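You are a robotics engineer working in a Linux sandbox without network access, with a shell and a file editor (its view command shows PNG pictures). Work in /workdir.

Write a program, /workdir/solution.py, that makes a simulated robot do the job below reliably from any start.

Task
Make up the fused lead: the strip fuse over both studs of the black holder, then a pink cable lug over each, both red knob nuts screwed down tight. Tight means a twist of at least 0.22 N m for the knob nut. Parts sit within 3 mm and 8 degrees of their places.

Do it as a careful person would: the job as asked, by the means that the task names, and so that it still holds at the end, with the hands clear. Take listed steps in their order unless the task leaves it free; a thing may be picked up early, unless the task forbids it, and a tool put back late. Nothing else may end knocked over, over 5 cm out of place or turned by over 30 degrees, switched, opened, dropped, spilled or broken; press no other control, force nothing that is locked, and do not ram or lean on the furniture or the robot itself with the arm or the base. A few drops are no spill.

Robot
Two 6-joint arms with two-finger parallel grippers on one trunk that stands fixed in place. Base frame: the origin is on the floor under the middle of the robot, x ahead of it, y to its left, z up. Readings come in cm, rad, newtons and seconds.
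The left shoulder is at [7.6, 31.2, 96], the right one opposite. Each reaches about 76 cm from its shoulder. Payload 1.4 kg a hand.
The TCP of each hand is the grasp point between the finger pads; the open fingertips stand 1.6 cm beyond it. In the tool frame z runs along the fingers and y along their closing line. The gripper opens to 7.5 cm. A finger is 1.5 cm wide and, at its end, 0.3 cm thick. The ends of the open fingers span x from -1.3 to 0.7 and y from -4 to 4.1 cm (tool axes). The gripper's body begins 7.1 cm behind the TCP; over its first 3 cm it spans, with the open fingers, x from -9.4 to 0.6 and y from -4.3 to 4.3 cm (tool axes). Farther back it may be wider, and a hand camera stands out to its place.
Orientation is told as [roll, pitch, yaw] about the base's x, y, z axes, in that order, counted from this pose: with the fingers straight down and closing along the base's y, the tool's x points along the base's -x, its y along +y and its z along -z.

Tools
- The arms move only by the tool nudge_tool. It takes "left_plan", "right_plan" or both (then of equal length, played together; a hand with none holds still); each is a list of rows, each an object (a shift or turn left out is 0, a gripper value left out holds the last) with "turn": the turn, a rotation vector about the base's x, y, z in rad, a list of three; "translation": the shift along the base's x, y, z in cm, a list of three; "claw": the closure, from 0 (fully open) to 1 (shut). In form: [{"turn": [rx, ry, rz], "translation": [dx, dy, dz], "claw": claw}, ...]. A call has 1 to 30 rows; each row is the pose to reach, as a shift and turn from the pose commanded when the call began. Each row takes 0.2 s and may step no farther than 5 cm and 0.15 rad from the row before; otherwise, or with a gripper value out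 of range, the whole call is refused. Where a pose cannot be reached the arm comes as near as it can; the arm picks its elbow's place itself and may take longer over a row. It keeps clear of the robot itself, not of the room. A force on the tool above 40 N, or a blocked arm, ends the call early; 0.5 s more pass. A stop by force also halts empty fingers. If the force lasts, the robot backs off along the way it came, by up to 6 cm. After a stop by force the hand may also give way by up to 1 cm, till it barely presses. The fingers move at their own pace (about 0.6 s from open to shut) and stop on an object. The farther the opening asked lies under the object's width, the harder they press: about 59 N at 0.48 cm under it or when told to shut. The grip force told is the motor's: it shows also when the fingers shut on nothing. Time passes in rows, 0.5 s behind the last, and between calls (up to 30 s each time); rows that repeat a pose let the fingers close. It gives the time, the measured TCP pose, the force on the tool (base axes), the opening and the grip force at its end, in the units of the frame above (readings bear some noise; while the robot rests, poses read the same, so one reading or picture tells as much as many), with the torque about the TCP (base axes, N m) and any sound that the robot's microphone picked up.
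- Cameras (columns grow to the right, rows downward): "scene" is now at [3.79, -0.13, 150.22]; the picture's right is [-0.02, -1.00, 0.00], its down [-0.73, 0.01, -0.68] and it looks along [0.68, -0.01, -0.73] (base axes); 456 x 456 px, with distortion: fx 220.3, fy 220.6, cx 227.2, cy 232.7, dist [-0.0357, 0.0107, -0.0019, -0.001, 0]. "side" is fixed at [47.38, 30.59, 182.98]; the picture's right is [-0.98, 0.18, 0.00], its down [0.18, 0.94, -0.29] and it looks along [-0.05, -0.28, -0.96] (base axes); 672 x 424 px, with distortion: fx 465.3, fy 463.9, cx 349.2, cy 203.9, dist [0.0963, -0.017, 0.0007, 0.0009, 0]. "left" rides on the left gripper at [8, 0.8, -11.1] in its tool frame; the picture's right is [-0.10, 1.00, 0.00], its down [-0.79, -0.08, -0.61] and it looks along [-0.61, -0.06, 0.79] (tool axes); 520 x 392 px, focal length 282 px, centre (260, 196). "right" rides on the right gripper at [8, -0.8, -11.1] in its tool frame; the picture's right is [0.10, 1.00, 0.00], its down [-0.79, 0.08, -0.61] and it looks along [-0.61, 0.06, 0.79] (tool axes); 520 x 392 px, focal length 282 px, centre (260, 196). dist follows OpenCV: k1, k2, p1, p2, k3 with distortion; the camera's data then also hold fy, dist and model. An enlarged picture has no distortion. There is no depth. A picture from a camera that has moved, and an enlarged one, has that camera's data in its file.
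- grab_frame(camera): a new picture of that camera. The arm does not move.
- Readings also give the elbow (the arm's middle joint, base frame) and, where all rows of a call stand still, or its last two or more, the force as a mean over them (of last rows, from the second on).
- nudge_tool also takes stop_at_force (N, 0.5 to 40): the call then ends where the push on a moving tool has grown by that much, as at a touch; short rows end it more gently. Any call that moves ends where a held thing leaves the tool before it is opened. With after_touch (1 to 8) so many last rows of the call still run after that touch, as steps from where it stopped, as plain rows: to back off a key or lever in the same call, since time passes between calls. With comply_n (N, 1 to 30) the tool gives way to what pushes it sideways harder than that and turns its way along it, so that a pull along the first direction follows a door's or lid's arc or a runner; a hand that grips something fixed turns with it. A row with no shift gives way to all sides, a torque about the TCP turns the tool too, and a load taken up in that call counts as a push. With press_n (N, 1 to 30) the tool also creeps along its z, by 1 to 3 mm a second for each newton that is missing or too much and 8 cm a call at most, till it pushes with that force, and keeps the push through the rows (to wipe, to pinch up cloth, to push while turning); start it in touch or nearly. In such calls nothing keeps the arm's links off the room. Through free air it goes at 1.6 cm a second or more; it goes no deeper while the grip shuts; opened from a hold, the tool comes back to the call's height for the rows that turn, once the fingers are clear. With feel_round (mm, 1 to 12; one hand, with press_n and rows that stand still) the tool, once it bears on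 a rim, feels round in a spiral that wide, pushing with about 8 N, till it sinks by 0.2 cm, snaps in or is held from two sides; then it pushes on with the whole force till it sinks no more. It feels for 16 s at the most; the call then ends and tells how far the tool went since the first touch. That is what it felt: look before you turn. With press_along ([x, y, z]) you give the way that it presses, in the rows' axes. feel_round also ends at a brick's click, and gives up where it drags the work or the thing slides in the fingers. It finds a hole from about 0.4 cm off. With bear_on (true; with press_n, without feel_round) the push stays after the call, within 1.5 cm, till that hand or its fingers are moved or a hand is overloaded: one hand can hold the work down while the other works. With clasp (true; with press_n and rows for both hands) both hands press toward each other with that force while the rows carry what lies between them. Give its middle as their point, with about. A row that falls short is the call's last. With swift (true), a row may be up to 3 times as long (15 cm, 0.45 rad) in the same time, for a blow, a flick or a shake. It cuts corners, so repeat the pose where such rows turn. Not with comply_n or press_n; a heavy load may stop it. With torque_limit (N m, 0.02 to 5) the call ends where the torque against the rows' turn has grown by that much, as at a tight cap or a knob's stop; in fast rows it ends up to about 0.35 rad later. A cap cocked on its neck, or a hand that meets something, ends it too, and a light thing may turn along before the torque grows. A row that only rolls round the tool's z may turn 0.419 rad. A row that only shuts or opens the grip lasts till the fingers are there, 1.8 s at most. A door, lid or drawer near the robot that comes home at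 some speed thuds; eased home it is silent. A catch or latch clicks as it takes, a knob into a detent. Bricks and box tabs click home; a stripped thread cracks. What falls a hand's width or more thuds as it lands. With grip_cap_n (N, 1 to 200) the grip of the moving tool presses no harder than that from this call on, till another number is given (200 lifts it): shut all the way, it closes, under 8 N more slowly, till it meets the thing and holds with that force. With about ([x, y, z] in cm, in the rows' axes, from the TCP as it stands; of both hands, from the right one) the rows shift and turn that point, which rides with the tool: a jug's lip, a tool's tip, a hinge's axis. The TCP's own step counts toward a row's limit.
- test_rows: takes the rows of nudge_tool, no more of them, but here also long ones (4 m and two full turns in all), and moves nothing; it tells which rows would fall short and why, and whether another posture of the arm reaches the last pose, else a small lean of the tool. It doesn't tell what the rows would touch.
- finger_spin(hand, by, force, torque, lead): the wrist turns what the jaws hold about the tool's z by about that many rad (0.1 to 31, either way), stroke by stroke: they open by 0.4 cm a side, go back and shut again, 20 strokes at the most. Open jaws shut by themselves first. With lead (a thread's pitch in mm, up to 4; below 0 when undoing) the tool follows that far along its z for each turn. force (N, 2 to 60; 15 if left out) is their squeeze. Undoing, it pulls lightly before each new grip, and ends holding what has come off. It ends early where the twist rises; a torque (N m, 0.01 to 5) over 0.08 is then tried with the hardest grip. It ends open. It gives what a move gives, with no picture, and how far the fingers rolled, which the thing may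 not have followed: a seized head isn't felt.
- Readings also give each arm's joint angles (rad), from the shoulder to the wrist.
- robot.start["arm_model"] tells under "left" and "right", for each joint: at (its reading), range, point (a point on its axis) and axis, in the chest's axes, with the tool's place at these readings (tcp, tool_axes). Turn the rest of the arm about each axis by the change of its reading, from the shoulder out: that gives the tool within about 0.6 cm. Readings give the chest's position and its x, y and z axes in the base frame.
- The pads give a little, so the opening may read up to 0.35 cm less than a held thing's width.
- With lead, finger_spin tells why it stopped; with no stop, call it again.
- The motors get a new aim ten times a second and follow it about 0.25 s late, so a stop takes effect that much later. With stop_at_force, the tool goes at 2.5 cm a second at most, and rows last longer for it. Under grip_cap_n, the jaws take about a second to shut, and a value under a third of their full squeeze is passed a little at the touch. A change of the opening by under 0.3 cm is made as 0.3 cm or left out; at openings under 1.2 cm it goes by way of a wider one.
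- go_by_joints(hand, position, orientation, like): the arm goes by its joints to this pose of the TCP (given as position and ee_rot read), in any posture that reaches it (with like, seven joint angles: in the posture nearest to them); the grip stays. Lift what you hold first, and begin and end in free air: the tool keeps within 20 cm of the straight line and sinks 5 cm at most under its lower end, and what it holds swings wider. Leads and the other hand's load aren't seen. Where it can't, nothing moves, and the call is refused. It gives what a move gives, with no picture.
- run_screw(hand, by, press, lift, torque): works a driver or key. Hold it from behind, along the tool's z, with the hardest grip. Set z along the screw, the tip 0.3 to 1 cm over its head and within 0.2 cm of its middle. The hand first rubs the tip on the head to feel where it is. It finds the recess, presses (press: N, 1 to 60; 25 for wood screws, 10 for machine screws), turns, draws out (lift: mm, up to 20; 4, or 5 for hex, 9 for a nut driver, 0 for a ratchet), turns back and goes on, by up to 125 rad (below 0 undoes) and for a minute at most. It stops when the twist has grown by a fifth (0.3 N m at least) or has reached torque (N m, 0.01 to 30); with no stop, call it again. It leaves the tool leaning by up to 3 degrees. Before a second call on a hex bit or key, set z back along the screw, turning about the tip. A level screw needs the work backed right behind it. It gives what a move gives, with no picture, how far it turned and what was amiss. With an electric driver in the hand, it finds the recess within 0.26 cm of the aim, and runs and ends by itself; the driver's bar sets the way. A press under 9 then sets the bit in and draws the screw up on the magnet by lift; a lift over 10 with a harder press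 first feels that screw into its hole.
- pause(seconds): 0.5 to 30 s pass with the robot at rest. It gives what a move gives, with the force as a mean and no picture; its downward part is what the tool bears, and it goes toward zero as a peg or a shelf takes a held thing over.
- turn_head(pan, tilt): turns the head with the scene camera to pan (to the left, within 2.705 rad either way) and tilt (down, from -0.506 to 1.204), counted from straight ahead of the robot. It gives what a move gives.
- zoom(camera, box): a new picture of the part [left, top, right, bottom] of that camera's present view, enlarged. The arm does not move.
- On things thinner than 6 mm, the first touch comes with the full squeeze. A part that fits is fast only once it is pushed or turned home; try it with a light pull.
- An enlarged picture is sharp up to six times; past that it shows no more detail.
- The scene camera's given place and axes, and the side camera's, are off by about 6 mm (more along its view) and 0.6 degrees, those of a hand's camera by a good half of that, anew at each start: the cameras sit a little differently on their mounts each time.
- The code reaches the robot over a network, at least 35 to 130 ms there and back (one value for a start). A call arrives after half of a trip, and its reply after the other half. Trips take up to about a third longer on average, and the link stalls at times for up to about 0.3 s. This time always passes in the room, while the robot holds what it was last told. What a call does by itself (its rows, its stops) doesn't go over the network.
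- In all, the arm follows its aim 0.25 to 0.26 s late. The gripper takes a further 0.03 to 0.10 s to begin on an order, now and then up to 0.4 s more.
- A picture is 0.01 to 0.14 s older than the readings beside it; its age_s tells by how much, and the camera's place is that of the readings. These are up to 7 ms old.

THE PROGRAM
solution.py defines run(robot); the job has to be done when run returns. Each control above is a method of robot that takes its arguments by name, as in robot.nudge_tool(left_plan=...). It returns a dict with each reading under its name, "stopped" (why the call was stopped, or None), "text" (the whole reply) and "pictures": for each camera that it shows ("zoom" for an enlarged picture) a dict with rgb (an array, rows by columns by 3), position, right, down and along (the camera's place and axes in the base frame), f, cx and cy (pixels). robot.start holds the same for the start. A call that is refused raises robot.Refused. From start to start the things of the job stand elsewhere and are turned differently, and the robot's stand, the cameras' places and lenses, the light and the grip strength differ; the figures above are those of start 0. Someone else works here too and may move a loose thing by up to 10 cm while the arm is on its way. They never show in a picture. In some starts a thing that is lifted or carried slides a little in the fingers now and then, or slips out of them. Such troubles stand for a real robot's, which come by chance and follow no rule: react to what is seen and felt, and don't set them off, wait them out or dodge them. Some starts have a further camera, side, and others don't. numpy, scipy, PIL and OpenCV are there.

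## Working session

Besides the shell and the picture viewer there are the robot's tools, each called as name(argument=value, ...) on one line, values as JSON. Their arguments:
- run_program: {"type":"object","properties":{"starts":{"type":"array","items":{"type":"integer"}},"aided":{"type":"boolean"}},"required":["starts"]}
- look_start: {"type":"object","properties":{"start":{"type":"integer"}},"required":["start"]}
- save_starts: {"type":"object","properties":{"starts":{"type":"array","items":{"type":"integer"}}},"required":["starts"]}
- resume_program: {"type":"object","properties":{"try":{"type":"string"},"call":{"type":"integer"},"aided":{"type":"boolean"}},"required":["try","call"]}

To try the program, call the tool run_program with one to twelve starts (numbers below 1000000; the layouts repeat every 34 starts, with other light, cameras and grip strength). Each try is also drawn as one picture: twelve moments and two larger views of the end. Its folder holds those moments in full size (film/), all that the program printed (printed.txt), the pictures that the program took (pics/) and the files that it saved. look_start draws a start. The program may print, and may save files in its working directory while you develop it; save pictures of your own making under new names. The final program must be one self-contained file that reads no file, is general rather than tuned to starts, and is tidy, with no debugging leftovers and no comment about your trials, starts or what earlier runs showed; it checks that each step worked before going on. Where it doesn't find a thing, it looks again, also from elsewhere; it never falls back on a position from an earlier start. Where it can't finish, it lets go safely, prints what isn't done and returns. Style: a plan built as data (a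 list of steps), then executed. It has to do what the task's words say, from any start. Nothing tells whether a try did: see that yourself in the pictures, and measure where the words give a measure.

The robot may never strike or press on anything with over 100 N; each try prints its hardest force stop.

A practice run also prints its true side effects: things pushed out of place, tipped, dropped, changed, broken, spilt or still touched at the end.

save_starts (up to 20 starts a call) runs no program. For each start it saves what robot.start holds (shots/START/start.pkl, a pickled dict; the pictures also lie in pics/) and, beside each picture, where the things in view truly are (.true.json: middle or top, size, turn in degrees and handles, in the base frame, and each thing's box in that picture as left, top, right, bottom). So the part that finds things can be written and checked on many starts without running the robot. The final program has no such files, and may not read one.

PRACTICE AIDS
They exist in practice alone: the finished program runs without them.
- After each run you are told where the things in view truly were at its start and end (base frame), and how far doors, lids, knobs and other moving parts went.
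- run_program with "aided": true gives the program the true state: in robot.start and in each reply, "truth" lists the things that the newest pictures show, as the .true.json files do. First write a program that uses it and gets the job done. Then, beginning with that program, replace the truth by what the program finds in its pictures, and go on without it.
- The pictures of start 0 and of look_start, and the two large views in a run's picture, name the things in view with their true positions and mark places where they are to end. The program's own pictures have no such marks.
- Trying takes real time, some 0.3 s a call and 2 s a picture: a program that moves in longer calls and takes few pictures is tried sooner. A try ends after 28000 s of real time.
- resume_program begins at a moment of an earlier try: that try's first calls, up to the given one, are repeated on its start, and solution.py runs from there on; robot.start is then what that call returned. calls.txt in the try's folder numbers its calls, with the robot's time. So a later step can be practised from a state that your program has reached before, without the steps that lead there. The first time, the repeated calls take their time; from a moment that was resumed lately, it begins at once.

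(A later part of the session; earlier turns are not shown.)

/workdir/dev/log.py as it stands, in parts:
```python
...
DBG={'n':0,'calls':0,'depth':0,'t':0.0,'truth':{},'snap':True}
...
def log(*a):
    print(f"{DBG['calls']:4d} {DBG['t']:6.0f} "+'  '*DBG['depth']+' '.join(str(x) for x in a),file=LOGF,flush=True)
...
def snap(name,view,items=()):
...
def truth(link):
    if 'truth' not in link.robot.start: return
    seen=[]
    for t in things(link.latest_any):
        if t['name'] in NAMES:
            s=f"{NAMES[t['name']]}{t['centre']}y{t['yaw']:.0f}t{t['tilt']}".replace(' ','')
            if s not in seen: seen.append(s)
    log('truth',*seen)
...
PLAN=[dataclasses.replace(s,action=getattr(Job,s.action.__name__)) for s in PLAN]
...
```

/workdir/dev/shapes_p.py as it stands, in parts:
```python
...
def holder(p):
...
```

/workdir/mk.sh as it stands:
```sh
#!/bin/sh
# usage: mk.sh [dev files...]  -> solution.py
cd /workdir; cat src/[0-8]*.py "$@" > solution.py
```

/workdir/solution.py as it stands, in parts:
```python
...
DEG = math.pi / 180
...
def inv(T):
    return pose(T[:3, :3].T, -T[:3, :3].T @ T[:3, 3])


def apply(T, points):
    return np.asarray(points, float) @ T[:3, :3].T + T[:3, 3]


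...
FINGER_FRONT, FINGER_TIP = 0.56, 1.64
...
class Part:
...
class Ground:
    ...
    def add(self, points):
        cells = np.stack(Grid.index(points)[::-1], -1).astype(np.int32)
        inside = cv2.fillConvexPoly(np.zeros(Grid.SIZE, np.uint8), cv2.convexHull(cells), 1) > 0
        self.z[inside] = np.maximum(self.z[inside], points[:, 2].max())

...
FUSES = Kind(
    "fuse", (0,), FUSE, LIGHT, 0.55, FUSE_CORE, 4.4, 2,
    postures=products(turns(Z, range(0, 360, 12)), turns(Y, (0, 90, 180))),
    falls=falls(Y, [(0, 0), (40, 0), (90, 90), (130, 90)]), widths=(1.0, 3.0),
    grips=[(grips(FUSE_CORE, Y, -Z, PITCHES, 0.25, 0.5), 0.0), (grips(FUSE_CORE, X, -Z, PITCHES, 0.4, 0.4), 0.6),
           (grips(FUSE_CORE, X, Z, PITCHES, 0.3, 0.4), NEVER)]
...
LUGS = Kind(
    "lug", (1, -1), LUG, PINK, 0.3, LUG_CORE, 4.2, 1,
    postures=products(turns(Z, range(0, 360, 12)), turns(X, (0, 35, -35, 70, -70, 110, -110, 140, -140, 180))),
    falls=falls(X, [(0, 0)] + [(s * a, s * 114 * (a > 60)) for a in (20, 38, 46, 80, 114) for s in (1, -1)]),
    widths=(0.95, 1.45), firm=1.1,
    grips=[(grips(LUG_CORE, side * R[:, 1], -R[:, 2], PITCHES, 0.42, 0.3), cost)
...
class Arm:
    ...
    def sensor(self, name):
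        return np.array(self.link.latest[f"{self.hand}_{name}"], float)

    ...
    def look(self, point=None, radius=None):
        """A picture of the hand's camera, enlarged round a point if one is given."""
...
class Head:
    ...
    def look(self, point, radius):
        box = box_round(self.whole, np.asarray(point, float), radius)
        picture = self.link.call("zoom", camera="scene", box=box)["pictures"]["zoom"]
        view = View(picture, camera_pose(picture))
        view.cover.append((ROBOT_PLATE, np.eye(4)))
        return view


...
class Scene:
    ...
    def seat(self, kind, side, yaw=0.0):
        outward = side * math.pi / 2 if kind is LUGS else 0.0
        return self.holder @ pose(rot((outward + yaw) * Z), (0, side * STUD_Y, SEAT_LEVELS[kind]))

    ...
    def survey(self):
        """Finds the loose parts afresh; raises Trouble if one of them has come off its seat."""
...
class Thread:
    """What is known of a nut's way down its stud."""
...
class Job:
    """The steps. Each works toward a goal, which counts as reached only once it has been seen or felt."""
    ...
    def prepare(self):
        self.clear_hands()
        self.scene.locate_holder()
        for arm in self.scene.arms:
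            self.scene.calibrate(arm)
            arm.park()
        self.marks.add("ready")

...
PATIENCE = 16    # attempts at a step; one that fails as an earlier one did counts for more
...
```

View /workdir/m486.png

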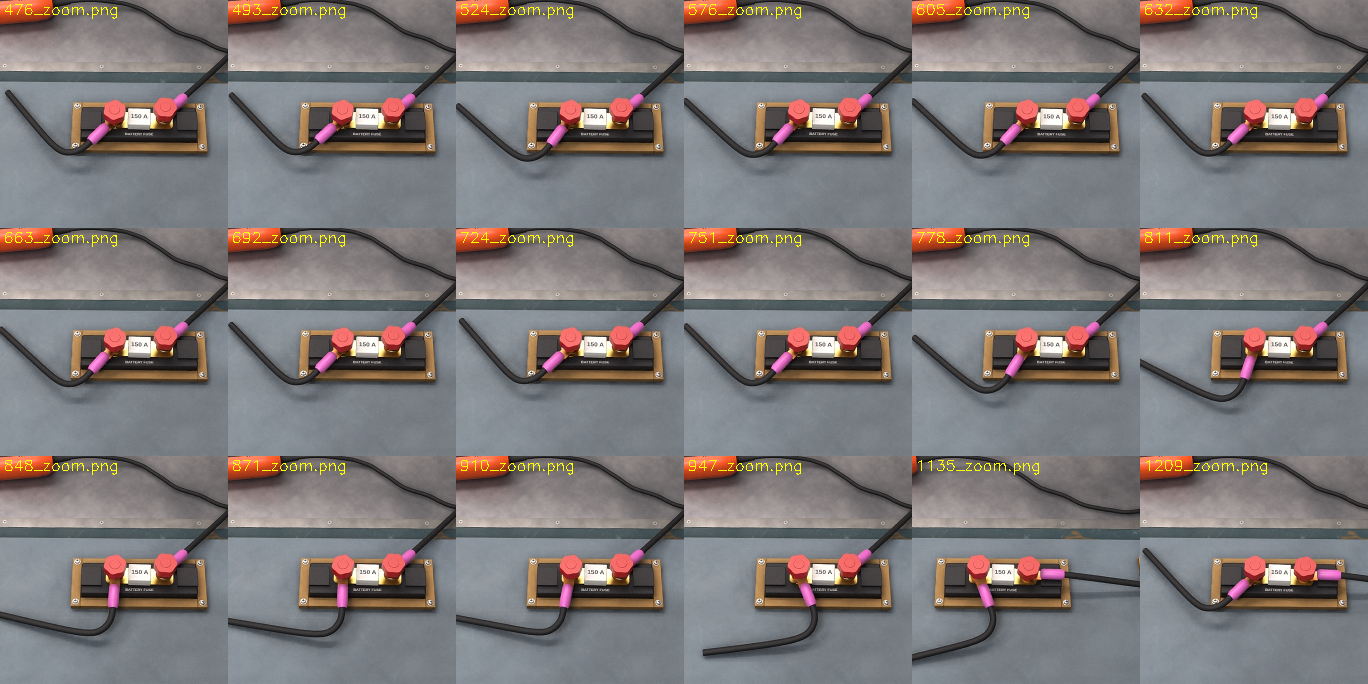

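View /workdir/m486b.png

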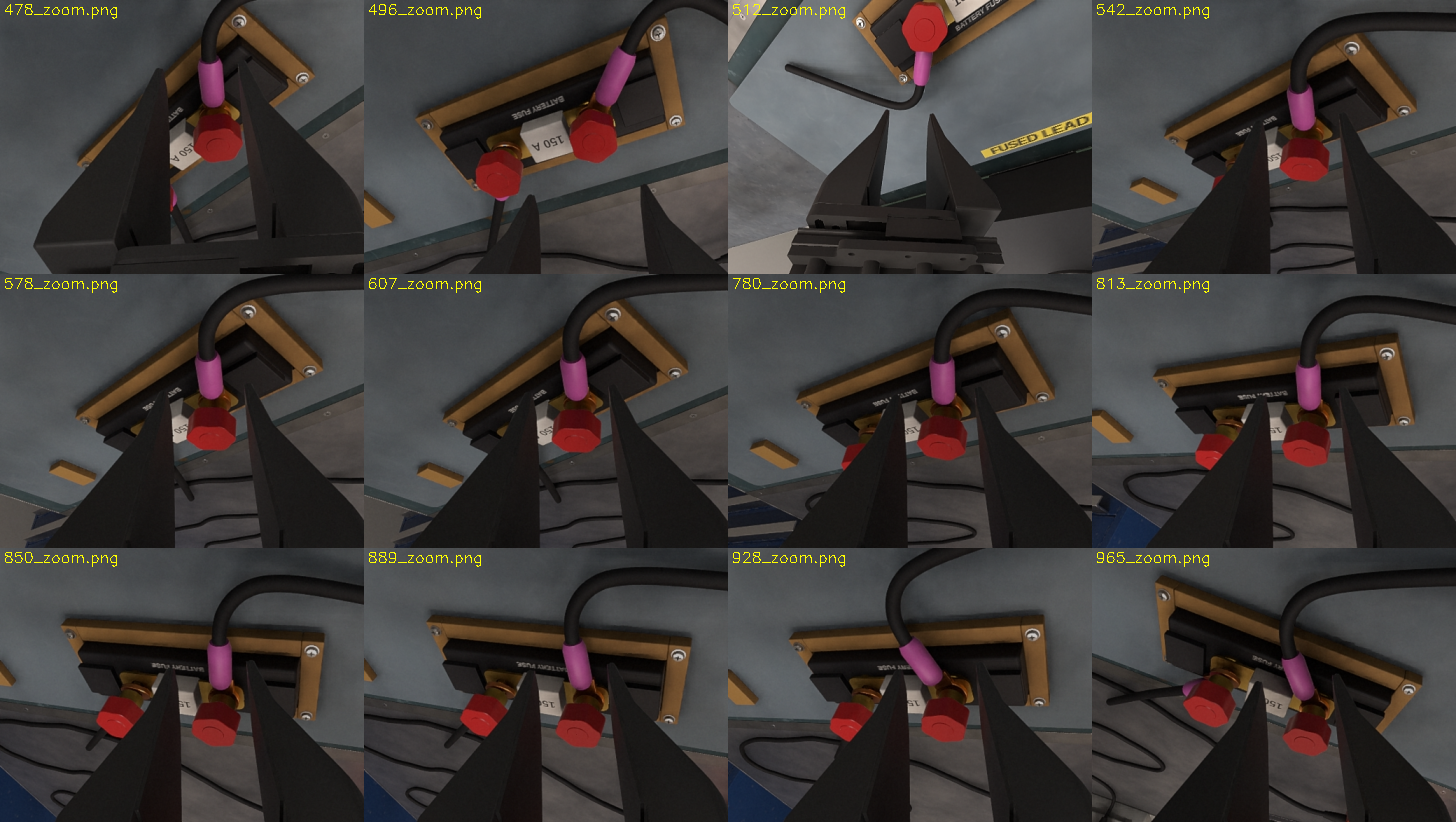

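```bash
cd /workdir
cat src/25_parts.py src/36_kinds.py src/34_ground.py
```

```text
# ---------------------------------------------------------------- the things of the job

STUD_Y, STUD_RADIUS, STUD_TOP, PAD_TOP = 3.05, 0.386, 3.87, 2.25
FRAME = (3.41, 8.54, 0.77)           # half widths and height of the wooden frame round the holder
HOLE_RADIUS = 0.455
FUSE_TAB, FUSE_BODY = 0.136, (1.16, 1.4, -0.115, 1.18)
LUG_RING, LUG_TAB = 0.977, 0.244
SLEEVE_RADIUS, SLEEVE_SPAN, SLEEVE_Z = 0.645, (1.573, 4.465), 0.625
CABLE_RADIUS, CABLE_LENGTH = 0.46, 16.5
KNOB_RADIUS, KNOB_LOBE, KNOB_SPAN, BUSH_RADIUS = 1.31, 0.066, (1.16, 2.4), 0.787


def holder_shape():
    """Origin on the pallet between the studs, y along the holder."""
    shape = Shape()
    shape.solid(prism(rectangle(-FRAME[0], FRAME[0], -FRAME[1], FRAME[1]), 0, FRAME[2]), WARM, step=0.4)
    shape.edges(prism(rectangle(-2.22, 2.22, -7.3, 7.3), 0, FRAME[2]), hole=True, step=0.4, skip=(0,))
    body = [at_height(rectangle(d - 2.25, 2.25 - d, d - 7.3, 7.3 - d), z)
            for d, z in ((0, 0), (0, 1.4), (0.225, 1.925), (0.75, 2.15))]
    shape.solid(body, DARK, creases=False, step=0.4)
    stud = [(STUD_RADIUS, PAD_TOP), (STUD_RADIUS, STUD_TOP - 0.14), (STUD_RADIUS - 0.14, STUD_TOP)]
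    for side in (-1, 1):
        shape.solid(lathe([(1.094, 2.15), (1.094, PAD_TOP)], 0, side * STUD_Y), WARM, creases=False)
        shape.solid(lathe(stud, 0, side * STUD_Y, 24), WARM, creases=False, skip=(0,))
        shape.solid(prism(rectangle(-1.3, 1.3, *sorted([side * 4.73, side * 7.25])), 2.15, 2.44),
                    DARK, creases=False, step=0.4, skip=(0,))
    return shape


def with_fuse(shape, level):
    """Adds a fuse along y, with the middle of the strip's underside at a level over the origin."""
    holes, span = [(0, side * STUD_Y, HOLE_RADIUS) for side in (-1, 1)], (level, level + FUSE_TAB)
    shape.solid(prism(rectangle(-1.1, 1.1, -4.24, 4.24, 0.53), *span), WARM, holes, creases=False)
    for x, y, radius in holes:
        shape.edges(prism(circle(radius, x, y, 24), *span), WARM, hole=True, creases=False)
    wide, long, low, high = FUSE_BODY
    body = [at_height(rectangle(d - wide, wide - d, d - long, long - d), level + z)
            for d, z in ((0, low), (0, high - 0.1), (0.1, high))]
    return shape.solid(body, LIGHT, creases=False)


def along_lug(profile, n=32):
    return lathe(profile, n=n)[..., [2, 0, 1]] + SLEEVE_Z * Z


def lug_shape():
    """Origin in the middle of the ring's underside, x toward the cable."""
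    shape, (start, end), neck = Shape(), SLEEVE_SPAN, 0.635
    opening = math.asin(neck / LUG_RING)
    arc = np.linspace(opening, 2 * math.pi - opening, 28)
    outline = np.r_[LUG_RING * np.c_[np.cos(arc), np.sin(arc)], [(start + 0.1, -neck), (start + 0.1, neck)]]
    shape.edges(prism(outline, 0, LUG_TAB), WARM, creases=False)
    shape.edges(prism(circle(HOLE_RADIUS, n=24), 0, LUG_TAB), WARM, hole=True, creases=False)
    shape.block(prism(circle(LUG_RING), 0, LUG_TAB), WARM, [(0, 0, HOLE_RADIUS)])
    shape.block(prism(rectangle(0.6, start + 0.1, -neck, neck), 0, LUG_TAB), WARM)
    sleeve = [(0.49, start), (SLEEVE_RADIUS, start + 0.35), (SLEEVE_RADIUS, end - 0.35), (0.49, end)]
    shape.solid(along_lug(sleeve), PINK, creases=False)
    return shape.block(along_lug([(CABLE_RADIUS, end), (CABLE_RADIUS, end + 3)], 12))


def nut_shape():
    """Origin in the middle of the bush's underside, x toward a lobe of the knob."""
    shape, (low, high) = Shape(), KNOB_SPAN
    outline = circle(1, n=60) * (KNOB_RADIUS + KNOB_LOBE * np.cos(np.arange(60) * math.pi / 5))[:, None]
    shape.edges(prism(outline, low, high), RED).block(prism(outline[::5] * 0.99, low, high), RED)
    shape.solid(lathe([(BUSH_RADIUS - 0.06, 0), (BUSH_RADIUS, 0.06), (BUSH_RADIUS, low)]),
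                WARM, creases=False, skip=(2,))
    shape.edges(prism(circle(0.425, n=24), 0, low), hole=True, skip=(1,))
    return shape.edges(prism(circle(0.625, n=24), high - 0.3, high), hole=True, skip=(0,))


FINGER_FRONT, FINGER_TIP = 0.56, 1.64
FINGER_SECTIONS = (    # z, back edge, inner face, outer face
    (FINGER_TIP, -0.5, 0, 0.277), (0.4, -1.69, 0, 0.5), (-1.09, -2.99, 0.08, 0.766),
    (-3.0, -5.09, 0.276, 1.566), (-4.9, -9.0, 0.6, 2.4))


def finger_rings(side, gap):
    return [at_height(rectangle(back, FINGER_FRONT, *sorted(side * (gap / 2 + np.array(faces)))), z)
            for z, back, *faces in FINGER_SECTIONS]


def fingers_shape(gap):
    """Both fingers in the tool frame; only their ends give edges."""
    shape = Shape()
    for side in (-1, 1):
        rings = finger_rings(side, gap)
        shape.edges(rings[:4], DARK, creases=False, step=0.25, skip=(1, 2, 3))
        for pair in zip(rings, rings[1:]):
            shape.block(pair)
    return shape.block(prism(rectangle(-9.4, FINGER_FRONT, -5.5, 5.5), -10, -7.1))


STRAIGHT_CABLE = (SLEEVE_SPAN[1] + np.arange(CABLE_LENGTH))[:, None] * X + SLEEVE_Z * Z
HOLDER, FUSE, LUG, NUT = holder_shape(), with_fuse(Shape(), 0), lug_shape(), nut_shape()
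FUSED_HOLDER = with_fuse(holder_shape(), PAD_TOP)


# ---------------------------------------------------------------- the kinds of part, and how each is gripped

def turns(axis, degrees):
    return [rot(a * DEG * axis) for a in degrees]


def products(outer, inner):
    return [A @ B for A in outer for B in inner]


def grips(point, closing, approach, pitches, depth, shrink=0.0):
    """Tool poses, pitched about the closing line, whose fingertips reach so deep past a point."""
    found = []
    for R, pitch in zip(turns(closing, pitches), pitches):
        way = R @ approach
        past = depth - shrink * abs(math.sin(pitch * DEG))
        found.append(pose(np.c_[np.cross(closing, way), closing, way], point + (past - FINGER_TIP) * way))
    return found


@dataclass(eq=False)
class Kind:
    name: str
    sides: tuple        # its seats: 1 is the left stud, -1 the right one, 0 both
    shape: Shape
    cue: int
    thickness: float    # how much of its colour makes a spot worth a closer look
    core: np.ndarray    # the middle of the coloured body
    radius: float       # how far the part reaches from there
    order: int          # its symmetry about z
    postures: list      # how it may lie
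    falls: list         # how it may be let go, and how it then comes to lie
    widths: tuple       # the least and the most that the jaws read on it
    grips: list         # tool poses in its frame, each with the cost of fitting the part from it
    firm: float = 0.0   # jaws that read less have caught it above its widest

    def __post_init__(self):
        self.spins = np.array([pose(R) for R in turns(Z, np.arange(self.order) * 360 / self.order)])
        self.tools = np.array([tool for tools, _ in self.grips for tool in tools])
        self.fit_costs = np.array([cost for tools, cost in self.grips for _ in tools])
        self.body = next(block.points for block in self.shape.blocks if block.cue == self.cue)
        self.opening = self.widths[1] + 1.0

    def tools_for(self, poses):
        """The tool poses that grip a part at one pose or many, by spin and grip."""
        return np.array(poses)[..., None, None, :, :] @ (self.spins[:, None] @ self.tools)

    def differ(self, A, B):
        """Whether two poses are more than small variants of each other."""
        spin = abs(wrap(heading((A[:3, :3].T @ B[:3, :3])[:, 0]), 2 * math.pi / self.order))
        return angle_between(A[:3, 2], B[:3, 2]) > 0.4 or spin > 0.25


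def falls(axis, pairs):
    return [turns(axis, pair) for pair in pairs]


NEVER = math.inf
PITCHES = range(-40, 31, 10)
FUSE_CORE, LUG_CORE, NUT_CORE, BUSH_CORE = np.array([(0, 0, 0.6), (3.02, 0, SLEEVE_Z), (0, 0, 1.78), (0, 0, 0.35)])

FUSES = Kind(
    "fuse", (0,), FUSE, LIGHT, 0.55, FUSE_CORE, 4.4, 2,
    postures=products(turns(Z, range(0, 360, 12)), turns(Y, (0, 90, 180))),
    falls=falls(Y, [(0, 0), (40, 0), (90, 90), (130, 90)]), widths=(1.0, 3.0),
    grips=[(grips(FUSE_CORE, Y, -Z, PITCHES, 0.25, 0.5), 0.0), (grips(FUSE_CORE, X, -Z, PITCHES, 0.4, 0.4), 0.6),
           (grips(FUSE_CORE, X, Z, PITCHES, 0.3, 0.4), NEVER)]
    + [(grips(FUSE_CORE - 0.07 * Z, side * Z, X, PITCHES, 0.4, 0.4), NEVER) for side in (1, -1)])

LUGS = Kind(
    "lug", (1, -1), LUG, PINK, 0.3, LUG_CORE, 4.2, 1,
    postures=products(turns(Z, range(0, 360, 12)), turns(X, (0, 35, -35, 70, -70, 110, -110, 140, -140, 180))),
    falls=falls(X, [(0, 0)] + [(s * a, s * 114 * (a > 60)) for a in (20, 38, 46, 80, 114) for s in (1, -1)]),
    widths=(0.95, 1.45), firm=1.1,
    grips=[(grips(LUG_CORE, side * R[:, 1], -R[:, 2], PITCHES, 0.42, 0.3), cost)
           for R in turns(X, range(0, 360, 12)) for side, cost in ((1, 0.0), (-1, 8.0))])

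NUTS = Kind(
    "nut", (1, -1), NUT, RED, 0.3, NUT_CORE, 2.0, 6,
    postures=products(turns(Z, (0, 20, 40)), turns(X, (0, 180)))
    + products(turns(Z, range(0, 360, 15)), turns(X, (63, 90))),
    falls=falls(X, [(0, 0), (12, 0), (90, 90), (102, 90)]), widths=(1.4, 3.0),
    grips=[(grips(NUT_CORE, R[:, 1], -Z, [pitch], 0.45), cost if abs(pitch) < 40 else NEVER)
           for R, cost in zip(turns(Z, (0, 30)), (0.0, 0.5)) for pitch in range(-180, 180, 9)]
    + [(grips(BUSH_CORE, R[:, 1], -Z, range(90, 127, 9), 0.4), NEVER) for R in turns(Z, (0, 30))])


# ---------------------------------------------------------------- heights of the workplace

BENCH_TOP, PALLET_TOP = 78.0, 79.4
PALLET = (-18.0, 7.0, -30.0, 30.0)       # the sides of the pallet, in the holder's frame
FUSE_REST = (0.9, 3.1, -21.3, -16.7)
WORK_AREA = (-30.0, 20.0, -50.0, 50.0)
BENCH_TOOLS = 14.5                       # from how far behind the holder other things lie about
PLATE_EDGE, PLATE_SPAN = 15.1, (80.0, 85.3)    # of the plate that the arms stand on
PLATE_MARGIN = 1.6                       # how near to it the robot lets its fingers come
ROBOT_PLATE = Shape().block(prism(rectangle(-20, PLATE_EDGE + 1, -45, 45), *PLATE_SPAN))


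class Ground:
    """The height of the highest thing over each cell of the grid."""

    def __init__(self, z=None):
        self.z = np.full(Grid.SIZE, BENCH_TOP, np.float32) if z is None else z.copy()

    def add(self, points):
        cells = np.stack(Grid.index(points)[::-1], -1).astype(np.int32)
        inside = cv2.fillConvexPoly(np.zeros(Grid.SIZE, np.uint8), cv2.convexHull(cells), 1) > 0
        self.z[inside] = np.maximum(self.z[inside], points[:, 2].max())

    def add_shape(self, shape, T):
        for block in shape.blocks:
            self.add(apply(T, block.points))

    def with_parts(self, parts):
        ground = Ground(self.z)
        section = at_height(circle(CABLE_RADIUS + 0.2, n=8), CABLE_RADIUS)
        for part in parts:
            ground.add_shape(part.kind.shape, part.pose)
            for a, b in zip(part.cable, part.cable[1:]):
                ground.add(np.r_[a + section, b + section])
        return ground

    def widened(self, margin):
        """The ground with every high thing wider by a margin; below zero, narrower."""
        width, change = 2 * round(abs(margin) / Grid.CELL) + 1, cv2.dilate if margin > 0 else cv2.erode
        return Ground(change(self.z, cv2.getStructuringElement(cv2.MORPH_ELLIPSE, (width, width))))

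    def height(self, points):
        return self.z[Grid.index(points)]

    def meet(self, view, pixel, rise):
        """The point at a pixel that lies so far above its support."""
        for level in PALLET_TOP + np.array([2.15, FRAME[2], 0]):
            point = view.on_level(pixel, level + rise)
            if self.height(point) > level - 0.05:
                return point
        return view.on_level(pixel, BENCH_TOP + rise)


def fixture(holder):
    """The pallet and what is fixed on it."""
    ground = Ground()
    ground.add(apply(holder, at_height(rectangle(*PALLET), 0)))
    ground.add(apply(holder, at_height(rectangle(*FUSE_REST), FRAME[2])))
    ground.add_shape(HOLDER, holder)
    return ground


def off_plate(points):
    """How far points are from the robot's plate."""
    x, _, z = np.moveaxis(points, -1, 0)
    return np.hypot((x - PLATE_EDGE).clip(0), z - z.clip(*PLATE_SPAN))


def within(points, holder, sides):
    x, y, _ = np.moveaxis(apply(inv(holder), points), -1, 0)
    return (sides[0] < x) & (x < sides[1]) & (sides[2] < y) & (y < sides[3])
```

```bash
cd /workdir && sed -n 1,75p src/50_planning.py; grep -n "def trace_cable" -A32 src/32_finding.py
```

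```text
# ---------------------------------------------------------------- choosing grips

def hand_points(closed, opened):
    """Points on the fingers' ends, and on the rest of the hand, in the tool frame."""
    def outline(gap, sections, count):
        rings = np.array([finger_rings(side, gap)[i] for side in (-1, 1) for i in sections])
        return np.linspace(rings[:, [0, 3]], rings[:, [1, 2]], count).reshape(-1, 3)

    def lattice(*spans):
        return np.array(list(itertools.product(*(np.linspace(*span) for span in spans))))

    ends = np.concatenate([outline(closed, [0], 2), outline(opened, [0], 2), outline(opened, [1, 2], 3)])
    rest = np.concatenate([outline(opened, [3, 4], 4), lattice((-9.4, 0.6, 5), (-5.5, 5.5, 5), (-7.1, -7.1, 1)),
                           lattice((-9.4, 0.6, 2), (-5.5, 5.5, 2), (-18, -11, 2)),
                           lattice((6.5, 9.5, 2), (-2.2, 2.2, 3), (-12.6, -9.6, 2))])
    return ends, rest


def spread(tools, points):
    return points @ tools[..., :3, :3].swapaxes(-1, -2) + tools[..., None, :3, 3]


class Obstacles:
    """What a hand must keep off, and what it had better keep off."""

    MARGIN = 0.6    # over the ground, for all of the hand but the fingers' ends

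    def __init__(self, fixed, loose):
        self.fixed, self.loose = fixed, fixed.with_parts(loose)
        self.layers = [(fixed.widened(0.25), fixed.widened(1.25)), (self.loose.widened(0.25), self.loose.widened(1.25)),
                       (self.loose.widened(0.75), self.loose.widened(2.5))]

    def overlaps(self, tools, hand):
        """How deep each tool pose is in fixed things, in loose things, and in their surroundings."""
        ends, rest = (spread(tools, points) for points in hand)
        at_ends, at_rest = Grid.index(ends), Grid.index(rest)
        return [np.maximum((fine.z[at_ends] - ends[..., 2]).max(-1),
                           (coarse.z[at_rest] + self.MARGIN - rest[..., 2]).max(-1)).clip(0)
                for fine, coarse in self.layers]


def off_robot(arm, tools, hand):
    """How much room the hand has to spare to the robot's plate and to its arm's base, in place and on the way there."""
    spare, near = np.full(len(tools), 9.0), tools[:, 0, 3] - arm.offset[0] < PLATE_EDGE + 20
    points = np.concatenate(hand)
    wanted = PLATE_MARGIN + np.where(points[:, 2] > -6, 0.2, -0.3)
    for distance in (0, 2, 4):
        at = spread(arm.as_read(backed_off(tools[near], distance)), points)
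        off_base = np.linalg.norm((at - BASES[arm.hand])[..., :2], axis=-1) - 7.5
        spare[near] = np.minimum(spare[near], np.minimum(off_plate(at) - wanted, off_base).min(-1))
    return spare


def tool_costs(arms, tools, obstacles, hand, allowance=0.3, skew=(0, 0, 0)):
    """The cost of each tool pose for each arm, and how far the pose has to be raised; the obstacles lie off by skew."""
    flat = tools.reshape(-1, 4, 4)
    costs, raises = np.full((len(arms), len(flat)), NEVER), np.zeros(len(flat))
    steep = np.flatnonzero(flat[:, 2, 2] < -math.cos(56 * DEG))
    for chosen in np.array_split(steep, 1 + len(steep) // 4000):
        some = flat[chosen]
        fixed, loose, close = obstacles.overlaps(inv(shift(skew)) @ some, hand)
        cost = (1.2 * np.arccos(-some[:, 2, 2].clip(-1, 1)) ** 2 + 3 * some[:, 2, 1] ** 2 + 1.5 * fixed
                + (loose > fixed + 0.1) * (4 + loose) + 0.5 * (close > loose + 0.2))
        cost[fixed > allowance], raises[chosen] = NEVER, fixed
        for row, arm in zip(costs, arms):
            angles = arm.joints_for(some)
            spare = np.minimum(room(angles), room(arm.joints_for(backed_off(some, 3.5))))
            good = (spare > 0.05) & (cost < NEVER)
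            clear, folded = off_robot(arm, some[good], hand), (angles[good, 2] - 2.5).clip(0)
            row[chosen[good]] = (cost[good] + arm.misgivings(some[good]) + 0.04 / spare[good] + 10 * folded
                                 + np.where(clear > -0.3, 1.5 * (1.5 - clear).clip(0) ** 2, NEVER))
    return costs.reshape(len(arms), *tools.shape[:-2]), raises.reshape(tools.shape[:-2])


def hand_for(kind):
170:def trace_cable(lug, dark, ground):
171-    """Follows the dark line that leaves a lug's sleeve; a point for each cm, draped over the ground."""
172-    ridge = cv2.GaussianBlur(dark, (0, 0), 1.2) - 0.8 * cv2.GaussianBlur(dark, (0, 0), 5)
173-    start, bends = apply(lug, (SLEEVE_SPAN[1], 0, SLEEVE_Z)), np.array([0, 0.06, -0.06, 0.2, -0.2, 0.45, -0.45])
174-    paths, ways, gains = start[None, None, :2], np.array([heading(lug[:3, 0])]), np.zeros(1)
175-    for _ in range(int(CABLE_LENGTH)):
176-        ways = (ways[:, None] + bends).ravel()
177-        paths = np.repeat(paths, len(bends), 0)
178-        ends = paths[:, -1] + np.c_[np.cos(ways), np.sin(ways)]
179-        gains = (gains[:, None] - 0.15 * np.abs(bends) - 1.2 * bends ** 2).ravel() + ridge[Grid.index(ends)]
180-        kept = np.argsort(-gains)[:300]
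181-        paths, ways, gains = np.concatenate([paths, ends[:, None]], 1)[kept], ways[kept], gains[kept]
182-    under = np.r_[start[2], ground.height(paths[0, 1:]) + CABLE_RADIUS]
183-    steps = np.arange(len(under))
184-    return np.c_[paths[0], (under - 0.3 * np.abs(steps[:, None] - steps)).max(1)]
185-
186-
```

```bash
cd /workdir && cat dev/r2.py; sed -n 415,520p runs/048_start486/calls.txt | awk '{printf "%s %s %s | ", $1,$2,$NF}'; ls runs/048_start486 runs/044_start409 | head -30
```

```text
def _prep(job):
    Job.prepare(job); s=job.scene; eye=np.array([4.,0,150])
    s.seated[FUSES,0]=Part(FUSES,s.seat(FUSES,0),.9,eye)
    for side in (1,-1): s.seated[LUGS,side]=Part(LUGS,s.seat(LUGS,side,-52*DEG),.8,eye)
    job.threads[1]=Thread(strokes=1)
PLAN[0]=dataclasses.replace(PLAN[0],action=_prep); PLAN=PLAN[:6]
_run2=run
class _Rb:
    def __init__(s,r):
        s._r=r; s.start=dict(r.pause(seconds=0.5)); s.start['truth']=[]
        s.start['pictures']={h:r.grab_frame(camera=h)['pictures'][h] for h in('left','right')}
    def __getattr__(s,k): return getattr(s._r,k)
def run(robot): _run2(_Rb(robot))
415 903.1 nudge_tool | 416 904.9 nudge_tool | 417 906.8 nudge_tool | 418 908.6 nudge_tool | 419 912.1 nudge_tool | 420 913.8 nudge_tool | 421 915.8 nudge_tool | 422 922.2 nudge_tool | 423 922.4 zoom | 424 929.2 nudge_tool | 425 929.3 zoom | 426 932.3 nudge_tool | 427 934.6 nudge_tool | 428 935.8 nudge_tool | 429 938.1 nudge_tool | 430 939.3 nudge_tool | 431 940.7 nudge_tool | 432 942.2 nudge_tool | 433 943.3 nudge_tool | 434 944.6 nudge_tool | 435 946.6 nudge_tool | 436 952.9 nudge_tool | 437 953.7 go_by_joints | 438 954.6 go_by_joints | 439 954.7 zoom | 440 961.7 nudge_tool | 441 962.5 nudge_tool | 442 962.6 zoom | 443 964.6 nudge_tool | 444 966.8 nudge_tool | 445 968.3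 nudge_tool | 446 970.5 nudge_tool | 447 970.6 zoom | 448 972.0 nudge_tool | 449 974.2 nudge_tool | 450 977.9 nudge_tool | 451 981.5 nudge_tool | 452 982.7 nudge_tool | 453 984.8 nudge_tool | 454 991.3 nudge_tool | 455 998.2 nudge_tool | 456 1000.0 nudge_tool | 457 1000.1 zoom | 458 1001.8 nudge_tool | 459 1004.0 nudge_tool | 460 1005.4 nudge_tool | 461 1007.7 nudge_tool | 462 1009.2 nudge_tool | 463 1010.1 go_by_joints | 464 1011.1 nudge_tool | 465 1013.1 nudge_tool | 466 1019.8 nudge_tool | 467 1021.4 nudge_tool | 468 1022.3 go_by_joints | 469 1022.4 zoom | 470 1029.4 nudge_tool | 471 1030.2 nudge_tool | 472 1030.3 zoom | 473 1032.3 nudge_tool | 474 1034.5 nudge_tool | 475 1036.0 nudge_tool | 476 1038.2 nudge_tool | 477 1038.4 zoom | 478 1039.7 nudge_tool | 479 1041.9 nudge_tool | 480 1045.6 nudge_tool | 481 1049.2 nudge_tool | 482 1050.5 nudge_tool | 483 1052.5 nudge_tool | 484 1059.2 nudge_tool | 485 1065.9 nudge_tool | 486 1066.0 zoom | 487 1069.2 nudge_tool | 488 1071.4 nudge_tool | 489 1072.6 nudge_tool | 490 1074.9 nudge_tool | 491 1076.1 nudge_tool | 492 1077.6 nudge_tool | 493 1079.0 nudge_tool | 494 1080.4 nudge_tool | 495 1081.9 nudge_tool | 496 1083.3 nudge_tool | 497 1084.8 nudge_tool | 498 1086.8 nudge_tool | 499 1088.0 nudge_tool | 500 1090.1 nudge_tool | 501 1096.5 nudge_tool | 502 1103.2 nudge_tool | 503 1104.0 nudge_tool | 504 1104.2 zoom | 505 1106.1 nudge_tool | 506 1108.3 nudge_tool | 507 1109.7 nudge_tool | 508 1112.0 nudge_tool | 509 1112.1 zoom | 510 1113.4 nudge_tool | 511 1115.7 nudge_tool | 512 1117.1 nudge_tool | 513 1119.3 nudge_tool | 514 1122.8 nudge_tool | 515 1126.4 nudge_tool | 516 1127.7 nudge_tool | 517 1129.7 nudge_tool | 518 1136.4 nudge_tool | 519 1136.5 zoom | 520 1143.1 nudge_tool | runs/044_start409:
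calls.txt
film
film.png
log.txt
printed.txt
solution.py

runs/048_start486:
calls.txt
film
film.png
pics
printed.txt
solution.py
```

```bash
cd /workdir && cat > dev/r3.py <<'E'
def _prep(job):
    Job.prepare(job); s=job.scene; eye=np.array([4.,0,150]); DBG['scene']=s
    s.seated[FUSES,0]=Part(FUSES,s.seat(FUSES,0),.9,eye)
    for side in (1,-1): s.seated[LUGS,side]=Part(LUGS,s.seat(LUGS,side,50*DEG),.8,eye)
    job.threads[1]=Thread(strokes=35,free_twists=[0.1]*20); job.threads[-1]=Thread(strokes=1)
    s.survey(); job.marks.add(("down",1))
    for side in (1,-1): log('cable',apply(inv(s.seated[LUGS,side].pose),s.seated[LUGS,side].cable)[:,:2].T)
PLAN[0]=dataclasses.replace(PLAN[0],action=_prep); PLAN=PLAN[:8]; PATIENCE=4
_run2=run
class _Rb:
    def __init__(s,r):
        s._r=r; s.start=dict(r.pause(seconds=0.5)); s.start['truth']=[]
        s.start['pictures']={h:r.grab_frame(camera=h)['pictures'][h] for h in('left','right')}
    def __getattr__(s,k): return getattr(s._r,k)
def run(robot): _run2(_Rb(robot))
E
cat > dev/fork.py <<'E'
def _peek(arm,name):
    s=DBG['scene']; v=arm.look(apply(arm.tool,Z),6); a=snap(name,v)
    v=s.head.look(s.holder[:3,3]+3*Z,14); snap(name+'H',v); truth(s.link)
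    log(a,name,'gap',arm.gap,'gf',arm.sensor('gripper_force'),'F',arm.sensor('force'),'tip',apply(inv(s.holder)@arm.tool,FINGER_TIP*Z))
_sl=swing_lug
def swing_lug(*a,**k):
    DBG['fork']=True
    try: return _sl(*a,**k)
    finally: DBG['fork']=False
def _after(name):
    f=getattr(Arm,name)
    def g(arm,*a,**k):
        r=f(arm,*a,**k)
        if DBG.get('fork'): _peek(arm,name)
        return r
    setattr(Arm,name,g)
for n in('reach_for','set_gap','follow'): _after(n)
E
./mk.sh dev/log.py dev/fork.py dev/r3.py
```

```text
(no output)
```

resume_program(try="048_start486", call=422, aided=true)

```text
start 486: the program ran to its end; ended at 1234 s after 194 calls; force stops 0; side effects: none; picture: runs/049_start486/film.png
truly, at the start (base frame, cm): strip fuse middle [39.5, -22.0, 80.9], turned -90.0 degrees; crimped ring lug middle [27.7, -4.3, 80.1], turned -2.0 degrees; crimped ring lug middle [42.9, 10.0, 80.0], turned 113.0 degrees; knob nut middle [17.5, -10.8, 79.3], turned 95.0 degrees; knob nut middle [29.8, 11.9, 80.6], turned 153.0 degrees; short power cable middle [38.5, 20.1, 79.9]; short power cable middle [32.7, -10.8, 79.9]; screwdriver cord middle [63.6, -21.8, 78.5]; strip fuse holder middle [37.5, -3.0, 81.3], turned -90.0 degrees; fused lead pallet middle [32.0, -3.0, 79.1], turned -90.0 degrees; torque ring middle [55.0, 28.8, 80.2], turned to -0.0 degrees (shut -60.0, open 60.0); screwdriver bit middle [54.5, 32.9, 80.2], turned to -0.0 degrees (shut 0.0, open 360.0); direction switch middle [56.1, 19.1, 82.6], slid to 0.0 (shut 0.0, open 0.9); electric screwdriver middle [56.5, 18.8, 80.2], turned -83.0 degrees; screwdriver trigger middle [58.1, 23.7, 80.2], turned to -0.0 degrees (shut 0.0, open 6.0); air screwdriver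 bit middle [60.5, 30.1, 78.8], turned to -0.0 degrees (shut 0.0, open 360.0)
truly, at the end (base frame, cm): strip fuse middle [37.5, -3.0, 82.2], turned -91.0 degrees; crimped ring lug middle [36.2, 1.2, 82.5], turned 139.0 degrees; crimped ring lug middle [39.0, -7.1, 82.4], turned -40.0 degrees; knob nut middle [37.5, -6.0, 84.1], turned -154.0 degrees; knob nut middle [37.5, 0.1, 83.5], turned -69.0 degrees
truly, parts that move: torque ring turns from -60 (shut) to 60 (open) degrees: -0 at the start, -0 to -0 on the way, -0 at the end; screwdriver bit turns from 0 (shut) to 360 (open) degrees: -0 at the start, -0 to -0 on the way, -0 at the end; direction switch slides from 0 (shut) to 9 (open) mm: 0 at the start, 0 to 0 on the way, 0 at the end; screwdriver trigger turns from 0 (shut) to 6 (open) degrees: -0 at the start, -0 to -0 on the way, -0 at the end; air screwdriver bit turns from 0 (shut) to 360 (open) degrees: -0 at the start, -0 to -0 on the way, -0 at the end
Trying to set the left lug straight: the left arm was stopped: stopped in row 4 (left hand): the held thing left the tool; the commanded pose is now the measured one.
Trying to set the left lug straight: the right arm was stopped: stopped in row 4 (right hand): the held thing left the tool; the commanded pose is now the measured one.
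Not done: set the left lug straight.
[calls 191 time 1234 real 353]
```

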